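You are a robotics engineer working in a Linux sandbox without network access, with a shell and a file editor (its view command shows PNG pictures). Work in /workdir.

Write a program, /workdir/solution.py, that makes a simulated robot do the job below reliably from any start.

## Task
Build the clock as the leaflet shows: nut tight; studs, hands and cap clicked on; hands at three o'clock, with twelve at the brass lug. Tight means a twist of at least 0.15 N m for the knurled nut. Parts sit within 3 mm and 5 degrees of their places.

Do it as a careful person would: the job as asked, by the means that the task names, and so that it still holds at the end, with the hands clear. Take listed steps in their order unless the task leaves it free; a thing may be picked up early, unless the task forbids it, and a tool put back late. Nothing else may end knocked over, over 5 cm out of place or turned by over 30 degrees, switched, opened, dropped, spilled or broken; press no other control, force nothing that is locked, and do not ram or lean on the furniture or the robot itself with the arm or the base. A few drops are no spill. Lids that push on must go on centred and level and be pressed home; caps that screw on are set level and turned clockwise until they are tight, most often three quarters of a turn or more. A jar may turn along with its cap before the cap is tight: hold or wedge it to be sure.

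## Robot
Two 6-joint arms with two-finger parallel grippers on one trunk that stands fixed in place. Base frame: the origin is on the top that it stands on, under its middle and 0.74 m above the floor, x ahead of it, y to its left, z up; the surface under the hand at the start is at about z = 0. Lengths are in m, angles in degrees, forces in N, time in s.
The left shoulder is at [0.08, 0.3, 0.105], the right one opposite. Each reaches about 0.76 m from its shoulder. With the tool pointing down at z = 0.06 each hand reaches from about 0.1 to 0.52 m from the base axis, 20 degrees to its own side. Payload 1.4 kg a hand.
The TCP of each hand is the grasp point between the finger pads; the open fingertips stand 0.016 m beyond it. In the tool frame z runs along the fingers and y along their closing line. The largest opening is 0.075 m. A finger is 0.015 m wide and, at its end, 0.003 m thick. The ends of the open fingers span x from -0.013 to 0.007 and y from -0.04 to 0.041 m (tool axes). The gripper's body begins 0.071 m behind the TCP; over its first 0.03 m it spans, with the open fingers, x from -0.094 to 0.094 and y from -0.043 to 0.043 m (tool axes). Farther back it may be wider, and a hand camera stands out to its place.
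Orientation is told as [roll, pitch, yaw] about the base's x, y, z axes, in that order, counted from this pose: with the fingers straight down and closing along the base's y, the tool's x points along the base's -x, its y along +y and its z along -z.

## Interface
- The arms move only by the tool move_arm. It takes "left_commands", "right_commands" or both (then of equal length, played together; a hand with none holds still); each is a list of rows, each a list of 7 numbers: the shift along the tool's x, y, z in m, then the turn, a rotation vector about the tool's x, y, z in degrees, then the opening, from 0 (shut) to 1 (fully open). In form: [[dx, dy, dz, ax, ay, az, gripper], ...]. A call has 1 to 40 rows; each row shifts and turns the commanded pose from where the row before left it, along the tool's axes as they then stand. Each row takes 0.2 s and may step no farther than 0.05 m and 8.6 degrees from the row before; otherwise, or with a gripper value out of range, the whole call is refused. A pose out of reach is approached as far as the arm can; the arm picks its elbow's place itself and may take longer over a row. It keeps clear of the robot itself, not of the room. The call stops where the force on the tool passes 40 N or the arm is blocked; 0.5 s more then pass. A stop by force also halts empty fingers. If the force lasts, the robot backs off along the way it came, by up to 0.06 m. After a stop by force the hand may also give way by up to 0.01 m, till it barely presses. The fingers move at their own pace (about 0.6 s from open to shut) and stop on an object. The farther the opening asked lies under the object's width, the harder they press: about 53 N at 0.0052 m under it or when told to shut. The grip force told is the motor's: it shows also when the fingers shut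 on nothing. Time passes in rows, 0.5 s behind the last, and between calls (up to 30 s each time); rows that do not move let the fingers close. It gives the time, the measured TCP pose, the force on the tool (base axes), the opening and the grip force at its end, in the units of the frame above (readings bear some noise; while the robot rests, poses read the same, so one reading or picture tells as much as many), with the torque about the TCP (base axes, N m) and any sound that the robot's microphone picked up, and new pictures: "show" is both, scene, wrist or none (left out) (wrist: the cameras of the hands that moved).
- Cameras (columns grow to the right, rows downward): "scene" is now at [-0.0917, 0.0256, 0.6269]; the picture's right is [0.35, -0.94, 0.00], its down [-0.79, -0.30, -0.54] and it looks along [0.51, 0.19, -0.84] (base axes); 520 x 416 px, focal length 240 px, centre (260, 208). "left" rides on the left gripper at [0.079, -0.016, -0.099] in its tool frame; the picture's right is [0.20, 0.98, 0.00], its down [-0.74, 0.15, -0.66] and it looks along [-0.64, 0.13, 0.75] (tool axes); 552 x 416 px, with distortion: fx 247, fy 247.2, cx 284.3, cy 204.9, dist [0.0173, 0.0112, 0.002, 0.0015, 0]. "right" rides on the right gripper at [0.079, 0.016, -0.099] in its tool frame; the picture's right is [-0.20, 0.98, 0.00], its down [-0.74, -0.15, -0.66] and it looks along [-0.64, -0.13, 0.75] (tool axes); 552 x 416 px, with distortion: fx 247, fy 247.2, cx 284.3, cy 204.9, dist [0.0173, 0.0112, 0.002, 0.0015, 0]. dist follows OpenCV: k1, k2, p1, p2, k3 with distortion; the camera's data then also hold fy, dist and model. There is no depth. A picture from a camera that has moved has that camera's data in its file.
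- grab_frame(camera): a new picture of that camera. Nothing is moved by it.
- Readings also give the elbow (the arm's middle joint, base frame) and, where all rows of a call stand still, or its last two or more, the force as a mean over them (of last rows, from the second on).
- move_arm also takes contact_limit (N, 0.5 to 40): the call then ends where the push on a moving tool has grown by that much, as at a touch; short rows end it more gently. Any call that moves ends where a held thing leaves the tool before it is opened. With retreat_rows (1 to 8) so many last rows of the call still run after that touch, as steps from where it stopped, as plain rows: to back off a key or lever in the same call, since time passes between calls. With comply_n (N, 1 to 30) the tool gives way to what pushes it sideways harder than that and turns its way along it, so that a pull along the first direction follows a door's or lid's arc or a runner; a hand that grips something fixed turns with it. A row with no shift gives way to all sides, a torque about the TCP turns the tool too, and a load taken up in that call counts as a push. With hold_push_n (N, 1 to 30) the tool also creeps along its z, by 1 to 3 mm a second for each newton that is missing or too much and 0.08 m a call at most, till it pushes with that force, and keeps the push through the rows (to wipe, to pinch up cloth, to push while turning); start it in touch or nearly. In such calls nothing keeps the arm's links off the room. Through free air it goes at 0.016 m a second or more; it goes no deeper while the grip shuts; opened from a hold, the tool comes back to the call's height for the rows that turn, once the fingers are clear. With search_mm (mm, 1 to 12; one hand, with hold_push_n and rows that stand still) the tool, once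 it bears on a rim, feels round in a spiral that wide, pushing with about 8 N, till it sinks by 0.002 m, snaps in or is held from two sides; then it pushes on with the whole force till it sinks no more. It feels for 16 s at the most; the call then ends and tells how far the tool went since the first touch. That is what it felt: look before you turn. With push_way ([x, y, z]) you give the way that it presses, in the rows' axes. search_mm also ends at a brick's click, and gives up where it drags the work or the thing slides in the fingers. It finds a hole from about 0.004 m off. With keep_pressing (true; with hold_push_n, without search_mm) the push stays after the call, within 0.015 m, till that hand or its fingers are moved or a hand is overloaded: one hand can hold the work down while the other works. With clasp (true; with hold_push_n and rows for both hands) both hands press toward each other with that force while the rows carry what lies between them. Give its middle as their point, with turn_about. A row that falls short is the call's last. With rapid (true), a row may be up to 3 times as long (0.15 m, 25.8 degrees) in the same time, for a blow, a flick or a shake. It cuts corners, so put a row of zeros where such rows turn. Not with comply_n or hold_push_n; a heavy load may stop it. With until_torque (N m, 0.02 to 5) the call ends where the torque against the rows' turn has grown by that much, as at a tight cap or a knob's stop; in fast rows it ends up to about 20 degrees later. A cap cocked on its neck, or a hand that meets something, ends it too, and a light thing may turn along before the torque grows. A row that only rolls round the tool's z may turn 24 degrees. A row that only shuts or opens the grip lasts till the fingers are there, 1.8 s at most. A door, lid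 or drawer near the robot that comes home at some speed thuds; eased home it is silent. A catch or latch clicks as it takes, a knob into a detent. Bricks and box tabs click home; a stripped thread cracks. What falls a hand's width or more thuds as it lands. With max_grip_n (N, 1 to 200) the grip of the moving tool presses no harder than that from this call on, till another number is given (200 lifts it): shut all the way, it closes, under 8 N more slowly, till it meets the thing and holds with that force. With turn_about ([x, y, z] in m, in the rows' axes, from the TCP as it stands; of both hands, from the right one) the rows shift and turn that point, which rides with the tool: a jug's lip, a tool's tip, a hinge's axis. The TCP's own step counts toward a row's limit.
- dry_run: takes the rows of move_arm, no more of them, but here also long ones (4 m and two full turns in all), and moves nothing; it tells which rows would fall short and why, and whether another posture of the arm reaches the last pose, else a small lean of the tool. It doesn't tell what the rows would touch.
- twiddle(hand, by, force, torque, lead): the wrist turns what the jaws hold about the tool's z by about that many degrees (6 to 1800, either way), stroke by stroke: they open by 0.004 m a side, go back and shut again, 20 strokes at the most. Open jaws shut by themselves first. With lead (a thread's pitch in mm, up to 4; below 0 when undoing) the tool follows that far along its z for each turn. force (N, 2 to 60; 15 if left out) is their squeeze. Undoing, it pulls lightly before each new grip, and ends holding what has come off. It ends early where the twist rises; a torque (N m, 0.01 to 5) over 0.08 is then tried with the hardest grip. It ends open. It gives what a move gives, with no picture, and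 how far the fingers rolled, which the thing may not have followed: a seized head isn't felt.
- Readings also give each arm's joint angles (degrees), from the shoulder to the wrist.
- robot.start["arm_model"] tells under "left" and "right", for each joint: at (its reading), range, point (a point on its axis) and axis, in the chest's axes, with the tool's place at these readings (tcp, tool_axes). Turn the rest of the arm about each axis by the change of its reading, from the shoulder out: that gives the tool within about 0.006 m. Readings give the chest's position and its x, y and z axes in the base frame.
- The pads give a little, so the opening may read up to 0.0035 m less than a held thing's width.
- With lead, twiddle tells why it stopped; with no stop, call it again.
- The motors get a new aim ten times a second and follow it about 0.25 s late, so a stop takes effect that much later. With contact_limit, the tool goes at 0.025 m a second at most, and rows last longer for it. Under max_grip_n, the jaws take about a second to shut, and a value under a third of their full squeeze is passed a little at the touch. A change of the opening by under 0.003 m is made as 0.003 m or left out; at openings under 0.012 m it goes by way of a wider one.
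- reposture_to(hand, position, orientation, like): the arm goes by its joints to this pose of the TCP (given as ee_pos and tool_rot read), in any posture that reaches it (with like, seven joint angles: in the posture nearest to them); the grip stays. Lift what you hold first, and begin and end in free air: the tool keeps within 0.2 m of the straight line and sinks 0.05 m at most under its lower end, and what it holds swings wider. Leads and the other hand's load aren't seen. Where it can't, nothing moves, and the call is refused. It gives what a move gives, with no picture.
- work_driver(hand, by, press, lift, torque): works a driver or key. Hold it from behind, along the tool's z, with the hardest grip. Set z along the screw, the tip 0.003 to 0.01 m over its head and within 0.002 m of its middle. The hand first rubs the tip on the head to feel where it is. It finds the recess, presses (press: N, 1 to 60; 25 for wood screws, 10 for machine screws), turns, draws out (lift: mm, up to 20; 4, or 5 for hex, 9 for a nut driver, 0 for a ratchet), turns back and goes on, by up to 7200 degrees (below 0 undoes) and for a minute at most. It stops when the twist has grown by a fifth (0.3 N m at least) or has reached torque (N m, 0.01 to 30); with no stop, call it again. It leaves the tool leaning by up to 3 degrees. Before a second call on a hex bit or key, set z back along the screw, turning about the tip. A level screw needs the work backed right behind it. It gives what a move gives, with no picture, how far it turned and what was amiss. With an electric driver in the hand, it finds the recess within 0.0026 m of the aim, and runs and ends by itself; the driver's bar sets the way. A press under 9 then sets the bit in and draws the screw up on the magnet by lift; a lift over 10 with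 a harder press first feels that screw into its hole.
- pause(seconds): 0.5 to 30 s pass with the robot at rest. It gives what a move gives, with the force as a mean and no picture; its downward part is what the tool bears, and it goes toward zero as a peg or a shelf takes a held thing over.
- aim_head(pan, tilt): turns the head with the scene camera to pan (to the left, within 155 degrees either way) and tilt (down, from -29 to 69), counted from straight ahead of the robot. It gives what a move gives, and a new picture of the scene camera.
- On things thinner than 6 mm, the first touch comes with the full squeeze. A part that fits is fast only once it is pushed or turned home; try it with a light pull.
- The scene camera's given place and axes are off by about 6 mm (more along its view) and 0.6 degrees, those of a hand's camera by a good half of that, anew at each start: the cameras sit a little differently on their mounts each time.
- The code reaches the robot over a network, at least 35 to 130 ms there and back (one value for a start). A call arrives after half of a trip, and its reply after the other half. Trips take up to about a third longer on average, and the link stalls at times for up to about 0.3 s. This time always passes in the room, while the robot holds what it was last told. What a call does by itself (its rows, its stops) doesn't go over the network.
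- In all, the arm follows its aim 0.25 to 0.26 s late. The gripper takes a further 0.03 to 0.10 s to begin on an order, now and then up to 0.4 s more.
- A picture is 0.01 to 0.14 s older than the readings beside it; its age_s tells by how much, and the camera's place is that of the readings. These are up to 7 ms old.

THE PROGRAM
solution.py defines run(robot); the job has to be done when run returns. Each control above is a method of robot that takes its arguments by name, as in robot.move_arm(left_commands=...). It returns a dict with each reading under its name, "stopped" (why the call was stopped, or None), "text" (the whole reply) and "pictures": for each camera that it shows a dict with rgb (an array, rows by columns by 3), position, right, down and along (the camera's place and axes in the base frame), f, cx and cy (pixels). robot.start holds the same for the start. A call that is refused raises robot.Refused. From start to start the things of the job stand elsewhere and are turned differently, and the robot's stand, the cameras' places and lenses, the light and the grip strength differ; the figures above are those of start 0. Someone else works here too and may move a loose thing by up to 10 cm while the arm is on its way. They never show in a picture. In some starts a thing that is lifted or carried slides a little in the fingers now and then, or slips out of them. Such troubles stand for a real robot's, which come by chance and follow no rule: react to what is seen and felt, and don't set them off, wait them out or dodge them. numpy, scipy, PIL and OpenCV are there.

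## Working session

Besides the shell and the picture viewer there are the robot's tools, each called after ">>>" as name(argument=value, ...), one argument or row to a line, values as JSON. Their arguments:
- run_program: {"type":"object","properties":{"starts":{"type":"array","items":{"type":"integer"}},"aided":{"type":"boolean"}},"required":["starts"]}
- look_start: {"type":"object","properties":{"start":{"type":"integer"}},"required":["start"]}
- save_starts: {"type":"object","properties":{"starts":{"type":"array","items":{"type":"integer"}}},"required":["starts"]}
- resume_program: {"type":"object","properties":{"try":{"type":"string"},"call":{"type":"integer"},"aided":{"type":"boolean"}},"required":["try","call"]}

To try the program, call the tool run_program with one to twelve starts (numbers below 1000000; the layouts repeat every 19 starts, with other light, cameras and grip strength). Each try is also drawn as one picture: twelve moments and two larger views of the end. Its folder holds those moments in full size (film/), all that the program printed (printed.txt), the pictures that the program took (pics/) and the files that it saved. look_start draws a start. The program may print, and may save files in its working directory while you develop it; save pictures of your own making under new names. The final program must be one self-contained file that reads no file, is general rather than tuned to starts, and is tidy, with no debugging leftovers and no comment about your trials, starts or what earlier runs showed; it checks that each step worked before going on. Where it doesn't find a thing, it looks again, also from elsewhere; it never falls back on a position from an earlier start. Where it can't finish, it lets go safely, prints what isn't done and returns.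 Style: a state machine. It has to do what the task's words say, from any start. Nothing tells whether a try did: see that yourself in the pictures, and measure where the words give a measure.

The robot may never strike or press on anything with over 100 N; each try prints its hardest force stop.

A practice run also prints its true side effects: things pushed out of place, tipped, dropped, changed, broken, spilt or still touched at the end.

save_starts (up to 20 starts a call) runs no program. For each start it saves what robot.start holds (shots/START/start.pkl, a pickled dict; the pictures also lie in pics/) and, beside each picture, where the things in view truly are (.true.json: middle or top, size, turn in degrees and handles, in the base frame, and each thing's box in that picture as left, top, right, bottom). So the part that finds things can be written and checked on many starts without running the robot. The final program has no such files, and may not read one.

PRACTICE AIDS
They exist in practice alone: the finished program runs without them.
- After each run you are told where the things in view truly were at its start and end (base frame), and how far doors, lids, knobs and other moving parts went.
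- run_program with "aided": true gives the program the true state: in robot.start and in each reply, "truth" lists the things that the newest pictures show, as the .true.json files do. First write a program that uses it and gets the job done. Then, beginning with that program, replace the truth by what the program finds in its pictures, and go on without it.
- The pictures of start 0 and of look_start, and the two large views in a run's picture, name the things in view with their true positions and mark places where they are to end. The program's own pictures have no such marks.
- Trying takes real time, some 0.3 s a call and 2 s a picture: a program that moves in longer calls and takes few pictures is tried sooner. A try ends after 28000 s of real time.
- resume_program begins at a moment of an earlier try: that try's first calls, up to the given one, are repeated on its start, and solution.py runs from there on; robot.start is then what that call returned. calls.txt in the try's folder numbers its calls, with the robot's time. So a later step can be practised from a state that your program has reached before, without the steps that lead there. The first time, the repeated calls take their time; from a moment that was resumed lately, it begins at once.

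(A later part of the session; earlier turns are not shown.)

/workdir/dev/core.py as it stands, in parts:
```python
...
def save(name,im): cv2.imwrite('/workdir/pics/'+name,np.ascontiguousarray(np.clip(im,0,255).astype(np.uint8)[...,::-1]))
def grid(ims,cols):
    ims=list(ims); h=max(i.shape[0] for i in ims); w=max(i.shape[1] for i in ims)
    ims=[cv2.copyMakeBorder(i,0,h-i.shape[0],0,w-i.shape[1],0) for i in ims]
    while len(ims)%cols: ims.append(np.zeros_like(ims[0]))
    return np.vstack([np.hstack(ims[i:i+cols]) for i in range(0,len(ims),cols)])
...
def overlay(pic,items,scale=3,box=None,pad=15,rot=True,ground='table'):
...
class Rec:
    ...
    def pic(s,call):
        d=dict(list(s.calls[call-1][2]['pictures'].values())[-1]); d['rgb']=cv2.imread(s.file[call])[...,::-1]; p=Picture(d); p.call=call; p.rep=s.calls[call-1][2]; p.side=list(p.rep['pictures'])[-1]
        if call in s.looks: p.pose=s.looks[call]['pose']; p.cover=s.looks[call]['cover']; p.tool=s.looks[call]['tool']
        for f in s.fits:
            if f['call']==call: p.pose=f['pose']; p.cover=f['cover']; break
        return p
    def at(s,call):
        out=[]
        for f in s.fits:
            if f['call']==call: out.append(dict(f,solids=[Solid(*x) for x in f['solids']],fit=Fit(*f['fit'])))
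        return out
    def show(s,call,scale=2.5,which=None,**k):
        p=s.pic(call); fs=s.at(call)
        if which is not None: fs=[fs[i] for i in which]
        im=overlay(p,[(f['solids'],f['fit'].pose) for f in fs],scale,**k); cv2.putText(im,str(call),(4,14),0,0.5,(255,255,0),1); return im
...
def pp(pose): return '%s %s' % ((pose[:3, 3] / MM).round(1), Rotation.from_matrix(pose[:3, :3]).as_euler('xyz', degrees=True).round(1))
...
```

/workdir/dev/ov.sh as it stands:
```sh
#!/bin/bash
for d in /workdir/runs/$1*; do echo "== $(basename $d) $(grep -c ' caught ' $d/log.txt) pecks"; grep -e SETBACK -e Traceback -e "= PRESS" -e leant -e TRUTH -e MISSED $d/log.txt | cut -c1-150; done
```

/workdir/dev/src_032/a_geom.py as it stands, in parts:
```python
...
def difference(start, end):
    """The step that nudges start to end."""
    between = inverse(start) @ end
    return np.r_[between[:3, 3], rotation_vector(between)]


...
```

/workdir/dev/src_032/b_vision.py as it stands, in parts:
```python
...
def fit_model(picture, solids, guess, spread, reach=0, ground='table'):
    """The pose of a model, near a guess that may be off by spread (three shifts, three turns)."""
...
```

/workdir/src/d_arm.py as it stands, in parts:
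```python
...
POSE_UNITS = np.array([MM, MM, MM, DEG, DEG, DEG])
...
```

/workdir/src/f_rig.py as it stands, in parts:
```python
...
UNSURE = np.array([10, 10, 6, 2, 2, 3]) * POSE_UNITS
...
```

>>> run_program(
  starts=[20,35,27,28,29,31,32,33,34,38],
  aided=true,
)

```text
start 20: the program ran to its end; ended at 1244 s after 936 calls; force stops 0; side effects: none; picture: runs/034_start20/film.png
truly, at the start (base frame, m): clock movement middle [0.462, -0.032, 0.027], turned 131.0 degrees; poured clock face middle [0.325, 0.348, 0.034], turned -82.0 degrees; washer middle [0.358, 0.006, 0.018], turned -83.0 degrees; knurled nut middle [0.365, -0.054, 0.019], turned -83.0 degrees; hour hand middle [0.319, -0.006, 0.019], turned -83.0 degrees; minute hand middle [0.289, -0.093, 0.019], turned 7.0 degrees; centre cap middle [0.372, -0.113, 0.021], turned -83.0 degrees; drying puck middle [0.325, 0.348, 0.015], turned -102.0 degrees; clock case middle [0.357, 0.15, 0.021], turned -90.0 degrees; long frame rail middle [0.332, 0.505, 0.011], turned 0.0 degrees; peg board middle [0.307, -0.06, 0.01], turned -83.0 degrees; short frame rail middle [0.332, 0.554, 0.011], turned 0.0 degrees; clock leaflet middle [0.676, 0.197, 0.133], turned -91.0 degrees; long frame rail middle [0.332, 0.603, 0.011], turned 0.0 degrees; short frame rail middle [0.332, 0.652, 0.011], turned 0.0 degrees
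truly, at the end (base frame, m): poured clock face middle [0.337, 0.152, 0.03], turned -91.0 degrees; washer middle [0.338, 0.152, 0.035], turned -46.0 degrees; knurled nut middle [0.338, 0.151, 0.04], turned 27.0 degrees; hour stud middle [0.402, 0.15, 0.04], turned -48.0 degrees; hour stud middle [0.337, 0.087, 0.04], turned -60.0 degrees; hour stud middle [0.274, 0.152, 0.04], turned -55.0 degrees; hour stud middle [0.339, 0.215, 0.04], turned 57.0 degrees; hour hand middle [0.337, 0.134, 0.048], turned -91.0 degrees; minute hand middle [0.368, 0.151, 0.054], turned -91.0 degrees; centre cap middle [0.338, 0.151, 0.063], turned -6.0 degrees; short frame rail middle [0.332, 0.554, 0.011], turned 0.0 degrees; long frame rail middle [0.332, 0.505, 0.011], turned 0.0 degrees; long frame rail middle [0.332, 0.603, 0.011], turned 0.0 degrees; short frame rail middle [0.332, 0.652, 0.011], turned 0.0 degrees; drying puck middle [0.325, 0.345, 0.015], turned -102.0 degrees; peg board middle [0.304, -0.06, 0.01], turned -83.0 degrees
The clock is built.

start 35: the program ran to its end; ended at 1001 s after 732 calls; force stops 0; side effects: none; picture: runs/034_start35/film.png
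truly, at the start (base frame, m): clock movement middle [0.417, -0.027, 0.027], turned 163.0 degrees; poured clock face middle [0.372, 0.354, 0.034], turned -61.0 degrees; washer middle [0.268, -0.036, 0.018], turned -60.0 degrees; hour hand middle [0.237, -0.062, 0.019], turned -60.0 degrees; minute hand middle [0.243, -0.153, 0.019], turned 30.0 degrees; drying puck middle [0.372, 0.354, 0.015], turned -81.0 degrees; clock case middle [0.357, 0.15, 0.021], turned -90.0 degrees; long frame rail middle [0.332, 0.505, 0.011], turned 0.0 degrees; peg board middle [0.247, -0.117, 0.01], turned -60.0 degrees; short frame rail middle [0.332, 0.554, 0.011], turned 0.0 degrees; clock leaflet middle [0.62, 0.068, 0.133], turned -92.0 degrees; long frame rail middle [0.332, 0.603, 0.011], turned 0.0 degrees; short frame rail middle [0.332, 0.652, 0.011], turned 0.0 degrees
truly, at the end (base frame, m): poured clock face middle [0.337, 0.152, 0.03], turned -91.0 degrees; washer middle [0.337, 0.152, 0.035], turned -31.0 degrees; knurled nut middle [0.337, 0.151, 0.04], turned 16.0 degrees; hour stud middle [0.401, 0.15, 0.04], turned -7.0 degrees; hour stud middle [0.336, 0.087, 0.04], turned 36.0 degrees; hour stud middle [0.273, 0.152, 0.04], turned -21.0 degrees; hour stud middle [0.339, 0.215, 0.04], turned 9.0 degrees; hour hand middle [0.337, 0.134, 0.048], turned -91.0 degrees; minute hand middle [0.367, 0.151, 0.054], turned -91.0 degrees; centre cap middle [0.337, 0.151, 0.063], turned -2.0 degrees; long frame rail middle [0.332, 0.505, 0.011], turned 0.0 degrees; short frame rail middle [0.332, 0.554, 0.011], turned 0.0 degrees; long frame rail middle [0.332, 0.603, 0.011], turned 0.0 degrees; peg board middle [0.247, -0.117, 0.01], turned -60.0 degrees; short frame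 rail middle [0.332, 0.652, 0.011], turned 0.0 degrees; drying puck middle [0.371, 0.351, 0.015], turned -80.0 degrees
The clock is built.

start 27: the program ran to its end; ended at 1031 s after 701 calls; force stops 0; side effects: none; picture: runs/034_start27/film.png
truly, at the start (base frame, m): clock movement middle [0.478, -0.108, 0.027], turned -165.0 degrees; poured clock face middle [0.219, 0.314, 0.034], turned -91.0 degrees; washer middle [0.316, -0.089, 0.018], turned -96.0 degrees; knurled nut middle [0.31, -0.149, 0.019], turned -96.0 degrees; hour hand middle [0.276, -0.092, 0.019], turned -96.0 degrees; minute hand middle [0.227, -0.17, 0.019], turned -6.0 degrees; clock leaflet middle [0.569, 0.187, 0.133], turned -102.0 degrees; long frame rail middle [0.282, 0.455, 0.011], turned 0.0 degrees; peg board middle [0.252, -0.142, 0.01], turned -96.0 degrees; clock case middle [0.307, 0.1, 0.021], turned -90.0 degrees; short frame rail middle [0.282, 0.504, 0.011], turned 0.0 degrees; long frame rail middle [0.282, 0.553, 0.011], turned 0.0 degrees; short frame rail middle [0.282, 0.602, 0.011], turned 0.0 degrees
truly, at the end (base frame, m): poured clock face middle [0.286, 0.102, 0.03], turned -91.0 degrees; washer middle [0.287, 0.102, 0.035], turned -170.0 degrees; knurled nut middle [0.286, 0.102, 0.04], turned 41.0 degrees; hour stud middle [0.351, 0.1, 0.04], turned -59.0 degrees; hour stud middle [0.285, 0.038, 0.04], turned -43.0 degrees; hour stud middle [0.223, 0.103, 0.04], turned 33.0 degrees; hour stud middle [0.288, 0.166, 0.04], turned -30.0 degrees; hour hand middle [0.286, 0.085, 0.048], turned -92.0 degrees; minute hand middle [0.316, 0.101, 0.054], turned -91.0 degrees; centre cap middle [0.286, 0.102, 0.063], turned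 8.0 degrees; long frame rail middle [0.282, 0.553, 0.011], turned 0.0 degrees; short frame rail middle [0.282, 0.504, 0.011], turned 0.0 degrees; long frame rail middle [0.282, 0.455, 0.011], turned 0.0 degrees; short frame rail middle [0.282, 0.602, 0.011], turned 0.0 degrees; peg board middle [0.251, -0.142, 0.01], turned -97.0 degrees; drying puck middle [0.219, 0.314, 0.015], turned -111.0 degrees
The clock is built.

start 28: the program ran to its end; ended at 987 s after 681 calls; force stops 0; side effects: none; picture: runs/034_start28/film.png
truly, at the start (base frame, m): clock movement middle [0.305, -0.196, 0.027], turned -59.0 degrees; poured clock face middle [0.317, 0.363, 0.034], turned -100.0 degrees; washer middle [0.417, 0.023, 0.018], turned -86.0 degrees; hour hand middle [0.378, 0.014, 0.019], turned -86.0 degrees; minute hand middle [0.343, -0.072, 0.019], turned 4.0 degrees; centre cap middle [0.425, -0.096, 0.021], turned -86.0 degrees; drying puck middle [0.317, 0.363, 0.015], turned -120.0 degrees; clock case middle [0.357, 0.15, 0.021], turned -90.0 degrees; long frame rail middle [0.332, 0.505, 0.011], turned 0.0 degrees; clock leaflet middle [0.651, 0.251, 0.133], turned -98.0 degrees; peg board middle [0.363, -0.04, 0.01], turned -86.0 degrees; short frame rail middle [0.332, 0.554, 0.011], turned 0.0 degrees; long frame rail middle [0.332, 0.603, 0.011], turned 0.0 degrees; short frame rail middle [0.332, 0.652, 0.011], turned 0.0 degrees
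truly, at the end (base frame, m): poured clock face middle [0.337, 0.152, 0.03], turned -91.0 degrees; washer middle [0.337, 0.152, 0.035], turned -103.0 degrees; knurled nut middle [0.337, 0.151, 0.04], turned -73.0 degrees; hour stud middle [0.401, 0.15, 0.04], turned -59.0 degrees; hour stud middle [0.336, 0.087, 0.04], turned -69.0 degrees; hour stud middle [0.273, 0.153, 0.04], turned -18.0 degrees; hour stud middle [0.339, 0.215, 0.04], turned 57.0 degrees; hour hand middle [0.336, 0.134, 0.048], turned -92.0 degrees; minute hand middle [0.367, 0.151, 0.054], turned -91.0 degrees; centre cap middle [0.337, 0.151, 0.063], turned -17.0 degrees; long frame rail middle [0.332, 0.505, 0.011], turned 0.0 degrees; short frame rail middle [0.332, 0.554, 0.011], turned 0.0 degrees; long frame rail middle [0.332, 0.603, 0.011], turned 0.0 degrees; short frame rail middle [0.332, 0.652, 0.011], turned 0.0 degrees; drying puck middle [0.317, 0.363, 0.015], turned -120.0 degrees; peg board middle [0.363, -0.039, 0.01], turned -86.0 degrees
The clock is built.

start 29: the program ran to its end; ended at 1167 s after 793 calls; force stops 0; side effects: none; picture: runs/034_start29/film.png
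truly, at the start (base frame, m): clock movement middle [0.148, 0.034, 0.027], turned 43.0 degrees; poured clock face middle [0.25, 0.294, 0.034], turned -105.0 degrees; washer middle [0.432, -0.13, 0.018], turned -95.0 degrees; knurled nut middle [0.427, -0.189, 0.019], turned -95.0 degrees; hour hand middle [0.392, -0.133, 0.019], turned -95.0 degrees; minute hand middle [0.344, -0.212, 0.019], turned -5.0 degrees; centre cap middle [0.421, -0.249, 0.021], turned -95.0 degrees; peg board middle [0.368, -0.184, 0.01], turned -95.0 degrees; long frame rail middle [0.332, 0.455, 0.011], turned 0.0 degrees; clock case middle [0.357, 0.1, 0.021], turned -90.0 degrees; short frame rail middle [0.332, 0.504, 0.011], turned 0.0 degrees; clock leaflet middle [0.615, 0.147, 0.133], turned -79.0 degrees; long frame rail middle [0.332, 0.553, 0.011], turned 0.0 degrees; short frame rail middle [0.332, 0.602, 0.011], turned 0.0 degrees
truly, at the end (base frame, m): poured clock face middle [0.337, 0.102, 0.03], turned -91.0 degrees; washer middle [0.338, 0.102, 0.035], turned -38.0 degrees; knurled nut middle [0.337, 0.102, 0.04], turned -48.0 degrees; hour stud middle [0.401, 0.1, 0.04], turned 38.0 degrees; hour stud middle [0.336, 0.037, 0.04], turned -52.0 degrees; hour stud middle [0.273, 0.103, 0.04], turned -44.0 degrees; hour stud middle [0.338, 0.165, 0.04], turned -19.0 degrees; hour hand middle [0.337, 0.085, 0.048], turned -92.0 degrees; minute hand middle [0.367, 0.101, 0.054], turned -91.0 degrees; centre cap middle [0.337, 0.102, 0.063], turned -23.0 degrees; peg board middle [0.368, -0.184, 0.01], turned -95.0 degrees; long frame rail middle [0.332, 0.553, 0.011], turned 0.0 degrees; short frame rail middle [0.332, 0.504, 0.011], turned 0.0 degrees; short frame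 rail middle [0.332, 0.602, 0.011], turned 0.0 degrees; long frame rail middle [0.332, 0.455, 0.011], turned 0.0 degrees; drying puck middle [0.25, 0.294, 0.015], turned -125.0 degrees
The clock is built.

start 31: the program ran to its end; ended at 390 s after 171 calls; force stops 0; side effects: none; picture: runs/034_start31/film.png
truly, at the start (base frame, m): clock movement middle [0.444, 0.02, 0.027], turned 175.0 degrees; poured clock face middle [0.256, 0.348, 0.034], turned -70.0 degrees; washer middle [0.197, 0.004, 0.018], turned -58.0 degrees; knurled nut middle [0.229, -0.047, 0.019], turned -58.0 degrees; hour hand middle [0.167, -0.024, 0.019], turned -58.0 degrees; minute hand middle [0.178, -0.115, 0.019], turned 32.0 degrees; clock case middle [0.357, 0.15, 0.021], turned -90.0 degrees; long frame rail middle [0.332, 0.505, 0.011], turned 0.0 degrees; clock leaflet middle [0.628, 0.201, 0.133], turned -86.0 degrees; short frame rail middle [0.332, 0.554, 0.011], turned 0.0 degrees; long frame rail middle [0.332, 0.603, 0.011], turned 0.0 degrees; peg board middle [0.18, -0.078, 0.01], turned -58.0 degrees; short frame rail middle [0.332, 0.652, 0.011], turned 0.0 degrees
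truly, at the end (base frame, m): clock movement middle [0.333, 0.15, 0.037], turned -90.0 degrees; poured clock face middle [0.256, 0.348, 0.034], turned -70.0 degrees; washer middle [0.197, 0.004, 0.018], turned -58.0 degrees; knurled nut middle [0.229, -0.047, 0.019], turned -58.0 degrees; hour hand middle [0.167, -0.024, 0.019], turned -58.0 degrees; minute hand middle [0.178, -0.115, 0.019], turned 32.0 degrees; centre cap middle [0.262, -0.098, 0.021], turned -58.0 degrees; long frame rail middle [0.332, 0.505, 0.011], turned 0.0 degrees; short frame rail middle [0.332, 0.554, 0.011], turned 0.0 degrees; long frame rail middle [0.332, 0.603, 0.011], turned 0.0 degrees; drying puck middle [0.256, 0.348, 0.015], turned -90.0 degrees; short frame rail middle [0.332, 0.652, 0.011], turned 0.0 degrees; peg board middle [0.18, -0.078, 0.01], turned -58.0 degrees; back board middle [0.332, 0.83, 0.016], turned -90.0 degrees; clock case middle [0.357, 0.15, 0.021], turned -90.0 degrees
Not fitted: face, washer, nut, stud at 12, stud at 3, stud at 6, stud at 9, hour hand, minute hand, cap. What went wrong: the face is not where it lay.

start 32: the program ran to its end; ended at 947 s after 686 calls; force stops 0; side effects: none; picture: runs/034_start32/film.png
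truly, at the start (base frame, m): clock movement middle [0.272, -0.272, 0.027], turned 63.0 degrees; poured clock face middle [0.375, 0.345, 0.034], turned -79.0 degrees; washer middle [0.373, 0.004, 0.018], turned -98.0 degrees; knurled nut middle [0.364, -0.056, 0.019], turned -98.0 degrees; hour hand middle [0.332, 0.002, 0.019], turned -98.0 degrees; minute hand middle [0.281, -0.074, 0.019], turned -8.0 degrees; drying puck middle [0.375, 0.345, 0.015], turned -99.0 degrees; clock case middle [0.357, 0.15, 0.021], turned -90.0 degrees; clock leaflet middle [0.615, 0.265, 0.133], turned -89.0 degrees; long frame rail middle [0.332, 0.505, 0.011], turned 0.0 degrees; short frame rail middle [0.332, 0.554, 0.011], turned 0.0 degrees; peg board middle [0.306, -0.048, 0.01], turned -98.0 degrees; long frame rail middle [0.332, 0.603, 0.011], turned 0.0 degrees; short frame rail middle [0.332, 0.652, 0.011], turned 0.0 degrees
truly, at the end (base frame, m): poured clock face middle [0.337, 0.152, 0.03], turned -91.0 degrees; washer middle [0.337, 0.151, 0.035], turned -143.0 degrees; knurled nut middle [0.337, 0.152, 0.04], turned -148.0 degrees; hour stud middle [0.401, 0.15, 0.04], turned -67.0 degrees; hour stud middle [0.336, 0.088, 0.04], turned -76.0 degrees; hour stud middle [0.273, 0.153, 0.04], turned -64.0 degrees; hour stud middle [0.338, 0.216, 0.04], turned 43.0 degrees; hour hand middle [0.337, 0.135, 0.048], turned -91.0 degrees; minute hand middle [0.367, 0.151, 0.054], turned -92.0 degrees; centre cap middle [0.337, 0.152, 0.063], turned -55.0 degrees; short frame rail middle [0.332, 0.554, 0.011], turned 0.0 degrees; long frame rail middle [0.332, 0.505, 0.011], turned 0.0 degrees; long frame rail middle [0.332, 0.603, 0.011], turned 0.0 degrees;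 short frame rail middle [0.332, 0.652, 0.011], turned 0.0 degrees; peg board middle [0.306, -0.047, 0.01], turned -98.0 degrees; drying puck middle [0.374, 0.342, 0.015], turned -99.0 degrees
The clock is built.

start 33: the program ran to its end; ended at 1191 s after 811 calls; force stops 0; side effects: none; picture: runs/034_start33/film.png
truly, at the start (base frame, m): clock movement middle [0.476, 0.007, 0.027], turned 138.0 degrees; poured clock face middle [0.328, 0.367, 0.034], turned -105.0 degrees; washer middle [0.307, 0.006, 0.018], turned -74.0 degrees; knurled nut middle [0.324, -0.052, 0.019], turned -74.0 degrees; hour hand middle [0.271, -0.012, 0.019], turned -74.0 degrees; minute hand middle [0.255, -0.103, 0.019], turned 16.0 degrees; drying puck middle [0.328, 0.367, 0.015], turned -125.0 degrees; clock case middle [0.357, 0.15, 0.021], turned -90.0 degrees; long frame rail middle [0.332, 0.505, 0.011], turned 0.0 degrees; short frame rail middle [0.332, 0.554, 0.011], turned 0.0 degrees; peg board middle [0.268, -0.068, 0.01], turned -74.0 degrees; long frame rail middle [0.332, 0.603, 0.011], turned 0.0 degrees; short frame rail middle [0.332, 0.652, 0.011], turned 0.0 degrees; clock leaflet middle [0.666, 0.025, 0.133], turned -88.0 degrees
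truly, at the end (base frame, m): poured clock face middle [0.337, 0.152, 0.03], turned -91.0 degrees; washer middle [0.337, 0.152, 0.035], turned -49.0 degrees; knurled nut middle [0.338, 0.151, 0.04], turned 34.0 degrees; hour stud middle [0.401, 0.15, 0.04], turned -29.0 degrees; hour stud middle [0.336, 0.087, 0.04], turned -44.0 degrees; hour stud middle [0.273, 0.152, 0.04], turned 22.0 degrees; hour stud middle [0.338, 0.215, 0.04], turned 43.0 degrees; hour hand middle [0.337, 0.134, 0.048], turned -91.0 degrees; minute hand middle [0.368, 0.151, 0.054], turned -91.0 degrees; centre cap middle [0.338, 0.151, 0.063], turned 47.0 degrees; long frame rail middle [0.332, 0.505, 0.011], turned 0.0 degrees; short frame rail middle [0.332, 0.554, 0.011], turned 0.0 degrees; long frame rail middle [0.332, 0.603, 0.011], turned 0.0 degrees; short frame rail middle [0.332, 0.652, 0.011], turned 0.0 degrees; drying puck middle [0.327, 0.367, 0.015], turned -125.0 degrees; peg board middle [0.266, -0.068, 0.01], turned -74.0 degrees
The clock is built.

start 34: the program ran to its end; ended at 917 s after 613 calls; force stops 0; side effects: none; picture: runs/034_start34/film.png
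truly, at the start (base frame, m): clock movement middle [0.163, -0.226, 0.027], turned 16.0 degrees; poured clock face middle [0.283, 0.364, 0.034], turned -103.0 degrees; washer middle [0.329, -0.009, 0.018], turned -102.0 degrees; knurled nut middle [0.317, -0.068, 0.019], turned -102.0 degrees; hour hand middle [0.289, -0.008, 0.019], turned -102.0 degrees; minute hand middle [0.233, -0.081, 0.019], turned -12.0 degrees; clock case middle [0.307, 0.15, 0.021], turned -90.0 degrees; long frame rail middle [0.282, 0.505, 0.011], turned 0.0 degrees; clock leaflet middle [0.563, 0.092, 0.133], turned -81.0 degrees; short frame rail middle [0.282, 0.554, 0.011], turned 0.0 degrees; peg board middle [0.26, -0.056, 0.01], turned -102.0 degrees; long frame rail middle [0.282, 0.603, 0.011], turned 0.0 degrees; short frame rail middle [0.282, 0.652, 0.011], turned 0.0 degrees
truly, at the end (base frame, m): poured clock face middle [0.287, 0.152, 0.03], turned -91.0 degrees; washer middle [0.287, 0.152, 0.035], turned -83.0 degrees; knurled nut middle [0.287, 0.151, 0.04], turned -66.0 degrees; hour stud middle [0.352, 0.15, 0.04], turned -67.0 degrees; hour stud middle [0.287, 0.087, 0.04], turned -77.0 degrees; hour stud middle [0.224, 0.152, 0.04], turned -72.0 degrees; hour stud middle [0.289, 0.215, 0.04], turned -49.0 degrees; hour hand middle [0.287, 0.134, 0.048], turned -91.0 degrees; minute hand middle [0.317, 0.151, 0.054], turned -90.0 degrees; centre cap middle [0.287, 0.151, 0.063], turned 38.0 degrees; long frame rail middle [0.282, 0.505, 0.011], turned 0.0 degrees; short frame rail middle [0.282, 0.554, 0.011], turned 0.0 degrees; long frame rail middle [0.282, 0.603, 0.011], turned 0.0 degrees; short frame rail middle [0.282, 0.652, 0.011], turned 0.0 degrees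; drying puck middle [0.283, 0.364, 0.015], turned -123.0 degrees; peg board middle [0.258, -0.056, 0.01], turned -101.0 degrees
The clock is built.

start 38: the program ran to its end; ended at 989 s after 724 calls; force stops 0; side effects: none; picture: runs/034_start38/film.png
truly, at the start (base frame, m): clock movement middle [0.394, -0.02, 0.027], turned 31.0 degrees; poured clock face middle [0.239, 0.381, 0.034], turned -89.0 degrees; washer middle [0.23, -0.026, 0.018], turned -65.0 degrees; knurled nut middle [0.255, -0.08, 0.019], turned -65.0 degrees; hour stud middle [0.119, -0.072, 0.022], turned -65.0 degrees; hour stud middle [0.137, -0.111, 0.022], turned -65.0 degrees; hour stud middle [0.156, -0.151, 0.022], turned -65.0 degrees; hour stud middle [0.175, -0.191, 0.022], turned -65.0 degrees; hour hand middle [0.197, -0.049, 0.019], turned -65.0 degrees; minute hand middle [0.196, -0.141, 0.019], turned 25.0 degrees; clock case middle [0.307, 0.15, 0.021], turned -90.0 degrees; clock leaflet middle [0.614, 0.157, 0.133], turned -88.0 degrees; long frame rail middle [0.282, 0.505, 0.011], turned 0.0 degrees; peg board middle [0.202, -0.105, 0.01], turned -65.0 degrees; short frame rail middle [0.282, 0.554, 0.011], turned 0.0 degrees; long frame rail middle [0.282, 0.603, 0.011], turned 0.0 degrees
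truly, at the end (base frame, m): poured clock face middle [0.286, 0.152, 0.03], turned -91.0 degrees; washer middle [0.286, 0.152, 0.035], turned -56.0 degrees; knurled nut middle [0.287, 0.152, 0.04], turned -20.0 degrees; hour stud middle [0.351, 0.15, 0.04], turned -10.0 degrees; hour stud middle [0.286, 0.087, 0.04], turned -28.0 degrees; hour stud middle [0.223, 0.153, 0.04], turned -117.0 degrees; hour stud middle [0.288, 0.215, 0.04], turned -62.0 degrees; hour hand middle [0.287, 0.135, 0.048], turned -91.0 degrees; minute hand middle [0.317, 0.151, 0.054], turned -91.0 degrees; centre cap middle [0.287, 0.152, 0.063], turned -39.0 degrees; long frame rail middle [0.282, 0.505, 0.011], turned 0.0 degrees; short frame rail middle [0.282, 0.554, 0.011], turned 0.0 degrees; long frame rail middle [0.282, 0.603, 0.011], turned 0.0 degrees; drying puck middle [0.239, 0.381, 0.015], turned -108.0 degrees; short frame rail middle [0.282, 0.652, 0.011], turned 0.0 degrees; peg board middle [0.201, -0.105, 0.01], turned -65.0 degrees
The clock is built.
```

```bash
cd /workdir && dev/ov.sh 034; grep -v -e settle -e travel -e taken -e "\] mark" -e "\] clock" -e " touch " runs/034_start31/log.txt | awk '/FIND face/{f=1} f' | head -40 | cut -c1-220; grep -h "axis" runs/034*/log.txt
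```

```text
== 034_start20 61 pecks
[69] SETBACK movement the left hand was stopped in row 9 (left hand): the held thing left the tool
[70] TRUTH movement [([0.207, 0.127, 0.027], -171.0, 0, [0.0, 0.053])]
[261] SETBACK washer the left hand was stopped in row 1 (left hand): the held thing left the tool
[262] TRUTH washer [([0.349, 0.013, 0.017], -65.0, 34, [0.005, 0.028])]
[567] SETBACK stud at 3 the stud at 3 does not go on
[731] SETBACK hour hand the hour hand has been moved
[732] TRUTH hour hand [([0.313, -0.006, 0.019], -98.0, 0, [0.016, 0.022])]
== 034_start27 14 pecks
== 034_start28 11 pecks
[33] SETBACK movement the movement is not to be found
[34] TRUTH movement [([0.214, -0.187, 0.027], -60.0, 0, [0.0, 0.053])]
== 034_start29 11 pecks
[543] SETBACK stud at 9 the stud at 9 is not where it lay
[544] TRUTH stud at 9 [([0.336, 0.037, 0.04], -52.0, 0, [0.034, 0.045]), ([0.237, 0.032, 0.006], -50.0, 0, [0.0, 0.011])]
[784] ===== PRESS cap t=1153
== 034_start31 3 pecks
[101] SETBACK face the face is not where it lay
[102] TRUTH face [([0.256, 0.348, 0.034], -70.0, 0, [0.03, 0.038])]
[112] SETBACK face the face is not where it lay
[113] TRUTH face [([0.256, 0.348, 0.034], -70.0, 0, [0.03, 0.038])]
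[123] SETBACK face the face is not where it lay
[124] TRUTH face [([0.256, 0.348, 0.034], -70.0, 0, [0.03, 0.038])]
[134] SETBACK face the face is not where it lay
[135] TRUTH face [([0.256, 0.348, 0.034], -70.0, 0, [0.03, 0.038])]
[145] SETBACK face the face is not where it lay
[146] TRUTH face [([0.256, 0.348, 0.034], -70.0, 0, [0.03, 0.038])]
[156] SETBACK face the face is not where it lay
[157] TRUTH face [([0.256, 0.348, 0.034], -70.0, 0, [0.03, 0.038])]
[167] SETBACK face the face is not where it lay
== 034_start32 18 pecks
== 034_start33 27 pecks
[30] SETBACK movement the movement is not where it lay
[31] TRUTH movement [([0.476, 0.007, 0.027], 138.0, 0, [0.0, 0.053])]
[41] SETBACK movement the movement is not where it lay
[42] TRUTH movement [([0.476, 0.007, 0.027], 138.0, 0, [0.0, 0.053])]
[52] SETBACK movement the movement is not where it lay
[53] TRUTH movement [([0.476, 0.007, 0.027], 138.0, 0, [0.0, 0.053])]
[63] SETBACK movement the movement is not where it lay
[64] TRUTH movement [([0.476, 0.007, 0.027], 138.0, 0, [0.0, 0.053])]
[74] SETBACK movement the movement is not where it lay
[75] TRUTH movement [([0.476, 0.007, 0.027], 138.0, 0, [0.0, 0.053])]
[453] SETBACK stud at 3 the stud at 3 does not go on
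[802] ===== PRESS cap t=1178
== 034_start34 11 pecks
== 034_start35 24 pecks
== 034_start38 21 pecks
[51] SETBACK movement the movement is not where it lay
[52] TRUTH movement [([0.386, -0.071, 0.027], -21.0, 0, [0.0, 0.053])]
[96] ===== FIND face t=153
[98] face 0.96 0.64 0.94 [258.1 357.4  32.6] [ 0.4  0.1 20. ] T<[256. 348.  34.] -70.0 0 [30. 38.]>
[98] find face 0.94 [258.1 357.4  32.6] [ 0.4  0.1 20. ] T<[256. 348.  34.] -70.0 0 [30. 38.]>
[98] ===== LIFT_FACE face t=156
[98] face plans [(9, 'right', -1, 72, 19, 52), (10, 'right', -1, 72, 24, 52), (10, 'right', -1, 96, 24, 76), (11, 'right', -1, 99, 24, 79)]
[101] face by holder 0.26 262 [-0.29 -2.47  1.47 -1.63  1.24  1.95]
[101] SETBACK face the face is not where it lay
[101] ===== RECOVER face t=174
[101] recover right tip [229.8 265.2 117.3] F [-0.7, 0.1, 0.4] T [-0.03, 0.0, -0.02] open 32.4 0.20
[102] TRUTH face [([0.256, 0.348, 0.034], -70.0, 0, [0.03, 0.038])]
[107] scan {'case': [(0.59, 334.0, 147.0), (0.43, 139.0, -69.0)], 'board': [(0.91, 175.0, -84.0), (0.57, 340.0, 144.0)], 'face': [(0.45, 253.0, 345.0), (0.18, 310.0, 390.0)], 'movement': [(0.5, 199.0, 294.0), (0.43, 340.
[107] ===== FIND face t=186
[109] face 0.95 0.69 0.93 [258.4 356.9  32.3] [ 0.3  0.1 20. ] T<[256. 348.  34.] -70.0 0 [30. 38.]>
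[109] find face 0.93 [258.4 356.9  32.3] [ 0.3  0.1 20. ] T<[256. 348.  34.] -70.0 0 [30. 38.]>
[109] ===== LIFT_FACE face t=191
[109] face plans [(10, 'right', -1, 72, 19, 52), (11, 'right', -1, 72, 24, 52), (11, 'right', -1, 96, 24, 76), (11, 'right', -1, 99, 24, 79)]
[112] face by holder 0.27 261 [-0.21 -2.04  1.89 -1.54  1.11  1.78]
[112] SETBACK face the face is not where it lay
[112] ===== RECOVER face t=208
[112] recover right tip [229.4 264.6 118.2] F [0.5, 0.6, 0.7] T [0.06, -0.01, 0.02] open 32.4 0.00
[113] TRUTH face [([0.256, 0.348, 0.034], -70.0, 0, [0.03, 0.038])]
[118] scan {'case': [(0.58, 334.0, 147.0), (0.44, 139.0, -69.0)], 'board': [(0.9, 175.0, -84.0), (0.57, 340.0, 144.0)], 'face': [(0.45, 253.0, 345.0), (0.18, 310.0, 390.0)], 'movement': [(0.52, 199.0, 294.0), (0.42, 340.
[118] ===== FIND face t=221
[120] face 0.97 0.85 0.95 [258.3 356.9  32.2] [ 0.3  0.2 20. ] T<[256. 348.  34.] -70.0 0 [30. 38.]>
[120] find face 0.95 [258.3 356.9  32.2] [ 0.3  0.2 20. ] T<[256. 348.  34.] -70.0 0 [30. 38.]>
[120] ===== LIFT_FACE face t=226
[120] face plans [(10, 'right', -1, 72, 19, 52), (11, 'right', -1, 72, 24, 52), (11, 'right', -1, 96, 24, 76), (11, 'right', -1, 99, 24, 79)]
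[123] face by holder 0.28 258 [-0.16 -2.22  2.01 -1.6   1.14  1.76]
[123] SETBACK face the face is not where it lay
[123] ===== RECOVER face t=242
[123] recover right tip [228.2 264.3 119.2] F [-0.2, -0.8, 0.4] T [0.02, 0.0, 0.04] open 32.4 0.10
[124] TRUTH face [([0.256, 0.348, 0.034], -70.0, 0, [0.03, 0.038])]
[129] scan {'case': [(0.59, 334.0, 147.0), (0.43, 139.0, -69.0)], 'board': [(0.91, 175.0, -84.0), (0.56, 340.0, 144.0)], 'face': [(0.45, 253.0, 345.0), (0.18, 310.0, 390.0)], 'movement': [(0.51, 199.0, 294.0), (0.45, 340
[129] ===== FIND face t=255
[131] face 0.98 0.60 0.96 [258.2 356.8  32.3] [ 0.4  0.2 20.1] T<[256. 348.  34.] -70.0 0 [30. 38.]>
[131] find face 0.96 [258.2 356.8  32.3] [ 0.4  0.2 20.1] T<[256. 348.  34.] -70.0 0 [30. 38.]>
[131] ===== LIFT_FACE face t=260
[131] face plans [(9, 'right', -1, 72, 19, 52), (11, 'right', -1, 72, 24, 52), (11, 'right', -1, 96, 24, 76), (11, 'right', -1, 99, 24, 79)]
[134] face by holder 0.26 261 [-0.14 -2.37  1.45 -1.71  0.96  1.92]
[134] SETBACK face the face is not where it lay
[363]   axis [339.22 151.22  39.42]
[236]   axis [288.71  99.95  39.09]
[249]   axis [338.62 151.94  39.56]
[264]   axis [336.79 100.06  39.6 ]
[240]   axis [336.86 151.33  39.23]
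[265]   axis [338.85 153.57  38.95]
[201]   axis [288.64 150.7   39.71]
[223]   axis [338.5  152.19  39.31]
[217]   axis [288.43 152.1   38.99]
```

```bash
cd /workdir && grep -v -e settle -e travel -e taken -e "\] mark" -e "\] clock" -e " touch " runs/034_start33/log.txt | awk '/FIND movement/{f=1} f' | head -62 | grep -v -e scan -e TRUTH -e "= RECOVER" -e recover | cut -c1-200; cd dev; python - <<'E'
from core import *
a=Rec('034_start31'); b=Rec('034_start33')
save('a.png',grid([a.show(101,1.6,[0],box=np.array([0,0,552,416])),b.show(30,1.6,box=np.array([0,0,552,416]))],2))
E
```

```text
[25] ===== FIND movement t=73
[27] find movement 0.89 [472.8   7.2  -1.6] [   0.    -0.1 -132.2] T<[476.   7.  27.] 138.0 0 [ 0. 53.]>
[27] ===== PICK movement t=76
[30] see movement 0.18 197 [-25.26  21.92   0.06  -0.     0.    -6.63] T<[476.   7.  27.] 138.0 0 [ 0. 53.]>
[30] SETBACK movement the movement is not where it lay
[36] ===== FIND movement t=96
[38] find movement 0.89 [472.1   5.6  -1.6] [   0.    -0.1 -132.3] T<[476.   7.  27.] 138.0 0 [ 0. 53.]>
[38] ===== PICK movement t=104
[41] see movement 0.24 377 [30.77 -4.93 -0.06  0.01 -0.01 -8.43] T<[476.   7.  27.] 138.0 0 [ 0. 53.]>
[41] SETBACK movement the movement is not where it lay
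[47] ===== FIND movement t=124
[49] find movement 0.91 [472.2   6.1  -1.7] [   0.    -0.1 -132.3] T<[476.   7.  27.] 138.0 0 [ 0. 53.]>
[49] ===== PICK movement t=132
[52] see movement 0.25 385 [29.57 -4.44 -0.08 -0.01  0.01 -8.51] T<[476.   7.  27.] 138.0 0 [ 0. 53.]>
[52] SETBACK movement the movement is not where it lay
[58] ===== FIND movement t=152
[60] find movement 0.90 [472.3   5.8  -1.6] [   0.    -0.1 -132.3] T<[476.   7.  27.] 138.0 0 [ 0. 53.]>
[60] ===== PICK movement t=160
[63] see movement 0.18 217 [-15.26  30.88   0.04  -0.    -0.   -11.17] T<[476.   7.  27.] 138.0 0 [ 0. 53.]>
[63] SETBACK movement the movement is not where it lay
[69] ===== FIND movement t=181
[71] find movement 0.89 [471.9   6.1  -1.5] [   0.    -0.  -132.3] T<[476.   7.  27.] 138.0 0 [ 0. 53.]>
[71] ===== PICK movement t=189
[74] see movement 0.15 382 [28.68 -2.8  -0.02 -0.    0.    0.03] T<[476.   7.  27.] 138.0 0 [ 0. 53.]>
[74] SETBACK movement the movement is not where it lay
[80] ===== FIND movement t=209
[82] find movement 0.88 [472.1   6.1  -1.6] [   0.    -0.  -132.3] T<[476.   7.  27.] 138.0 0 [ 0. 53.]>
[82] ===== PICK movement t=218
[85] see movement 0.45 337 [ 6.09  2.53 -0.13  0.    0.01 -0.54] T<[476.   7.  27.] 138.0 0 [ 0. 53.]>
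[94] see movement 0.75 264 [-4.4   2.5  -0.37  0.01 -0.01  0.4 ] T<[478.   9.  27.] 138.0 0 [ 0. 53.]>
[95] grip right tip [470.3   0.8  22.5] F [0.0, -0.9, -0.9] T [0.01, 0.0, 0.0] open 8.3 50.10
[96] see movement 0.53 206 [ 2.46 -0.52 -0.06  0.01 -0.   -0.17] T<[477.  11.  27.] 138.0 0 [ 0. 53.]>
[96] held [ 2.9  0.  37.2] [175.9  19.7 -12.3]
[97] ===== HAND_OVER movement t=240
[102] put right tip [187.9 118.2  26. ] F [0.6, 0.6, 6.7] T [-0.09, -0.02, 0.04] open 8.3 49.60
[105] ===== PICK movement t=252
[108] see movement 0.88 351 [-1.17  0.93  0.24 -0.01  0.    0.34] T<[192. 129.  27.] 175.0 0 [ 0. 53.]>
[113]   ground off 2.93
[114] see movement 0.91 467 [-1.37 -0.69 -0.76 -0.07 -0.01  0.32] T<[192. 129.  27.] 175.0 0 [ 0. 53.]>
[117] see movement 0.94 452 [ 0.11 -0.09 -0.52 -0.07  0.01 -0.12] T<[192. 129.  27.] 175.0 0 [ 0. 53.]>
[118] grip left tip [191.3 126.4   7.2] F [0.6, -0.4, -0.1] T [-0.04, 0.02, 0.05] open 55.0 49.80
[119] see movement 0.94 383 [ 0.08 -0.13 -0.48 -0.04 -0.    0.14] T<[192. 129.  27.] 175.0 0 [ 0. 53.]>
```

View /workdir/pics/a.png

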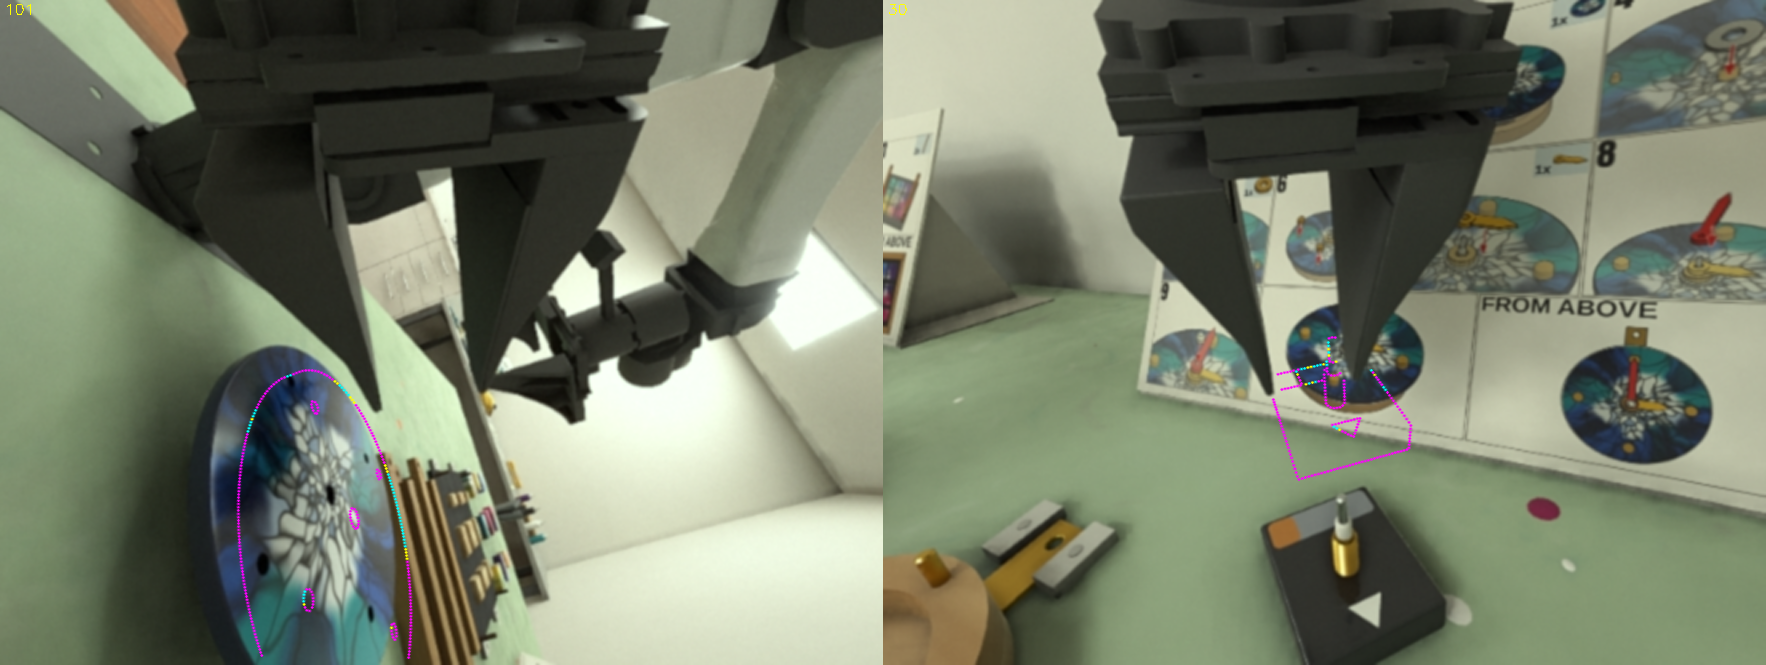

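```bash
cd /workdir/dev; python - <<'E'
from core import *
a=Rec('034_start31'); b=Rec('034_start33')
ims=[]
for r,c in ((a,101),(b,30),(b,85),(b,94)):
    f=r.at(c)[0]; p=r.pic(c)
    ims.append(overlay(p,[(f['solids'],f['guess'])],1.3,box=np.array([0,0,552,416])))
    print(c,p.side,p.rep[p.side+'_joint angles'],pp(p.tool),f['a'],f['k'])
    for reach in (0,12,25,35,45,60):
        g=fit_model(p,f['solids'],f['guess'],f['spread'],reach); h=fit_model(p,f['solids'],f['guess'],UNSURE,reach)
        print('  ',reach,round(g.quality,2),(difference(f['guess'],g.pose)/POSE_UNITS).round(1),round(h.quality,2),(difference(f['guess'],h.pose)/POSE_UNITS).round(1))
save('a.png',grid(ims,2))
E
cd ..; grep -e "mark" -e fingers -e ident runs/034_start33/log.txt | head -24 | cut -c1-150
```

```text
[5] fingers left 0.98 [-2.    0.96  1.74]
[7] fingers left 0.90 [-0.02  0.01  0.07]
[9] fingers left 0.91 [-0.05  0.03  0.18]
[11] fingers left 0.82 [-0.02  0.03  0.09]
[11] identify case [(0.84, -2), (0.74, -2), (0.78, -2), (0.81, -2)] T<[357. 150.  21.] -90.0 0 [ 0. 41.]>
[11] mark left case 0.84 [ 0.   -0.    1.03  0.6   2.26 -0.01]
[11] mark left case 0.74 [-0.73 -0.14 -0.53  0.23 -0.15  0.1 ]
[11] mark left case 0.78 [ 0.52 -0.42  0.06 -0.06  0.31 -0.23]
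[11] mark left case 0.81 [-0.11  0.51  0.03 -0.08  0.05  0.06]
[14] fingers right 0.93 [-5.19 -0.71  4.14]
[16] fingers right 0.91 [-0.04 -0.01 -0.01]
[18] fingers right 0.76 [-0.08 -0.05  0.34]
[20] fingers right 0.90 [-0.08 -0.   -0.06]
[20] identify board [(0.98, -73), (0.99, -73), (0.97, -73), (0.94, -73)] T<[268. -68.  10.] -74.0 0 [ 0. 20.]>
[20] mark right board 0.95 [-0.47 -3.01  2.36 -4.76 -1.24 -0.03]
[20] mark right board 0.96 [-0.49  1.26  0.07 -0.44 -0.14  0.21]
[20] mark right board 0.96 [ 0.76  0.34 -0.79 -0.08  0.16 -0.37]
[20] mark right board 0.91 [-0.75 -0.59  0.08 -0.15  0.02  0.09]
[22] fingers right 0.81 [-0.06 -0.04  0.1 ]
[22] mark right case 0.78 [ 4.59  4.24  2.82  0.3  -0.06  0.35]
[25] fingers left 0.87 [-0.06 -0.01  0.01]
[25] mark left board 0.99 [ 0.74  0.13  4.38 -0.62 -0.67 -0.3 ]
[122] mark left case 0.80 [-0.32  1.22 -1.53  0.27  0.24  0.2 ]
[201] mark left case 0.92 [ 0.86  0.2  -1.89  0.16  0.34 -0.14]Traceback (most recent call last):
  File "<stdin>", line 7, in <module>
KeyError: 'right_joint angles'
```

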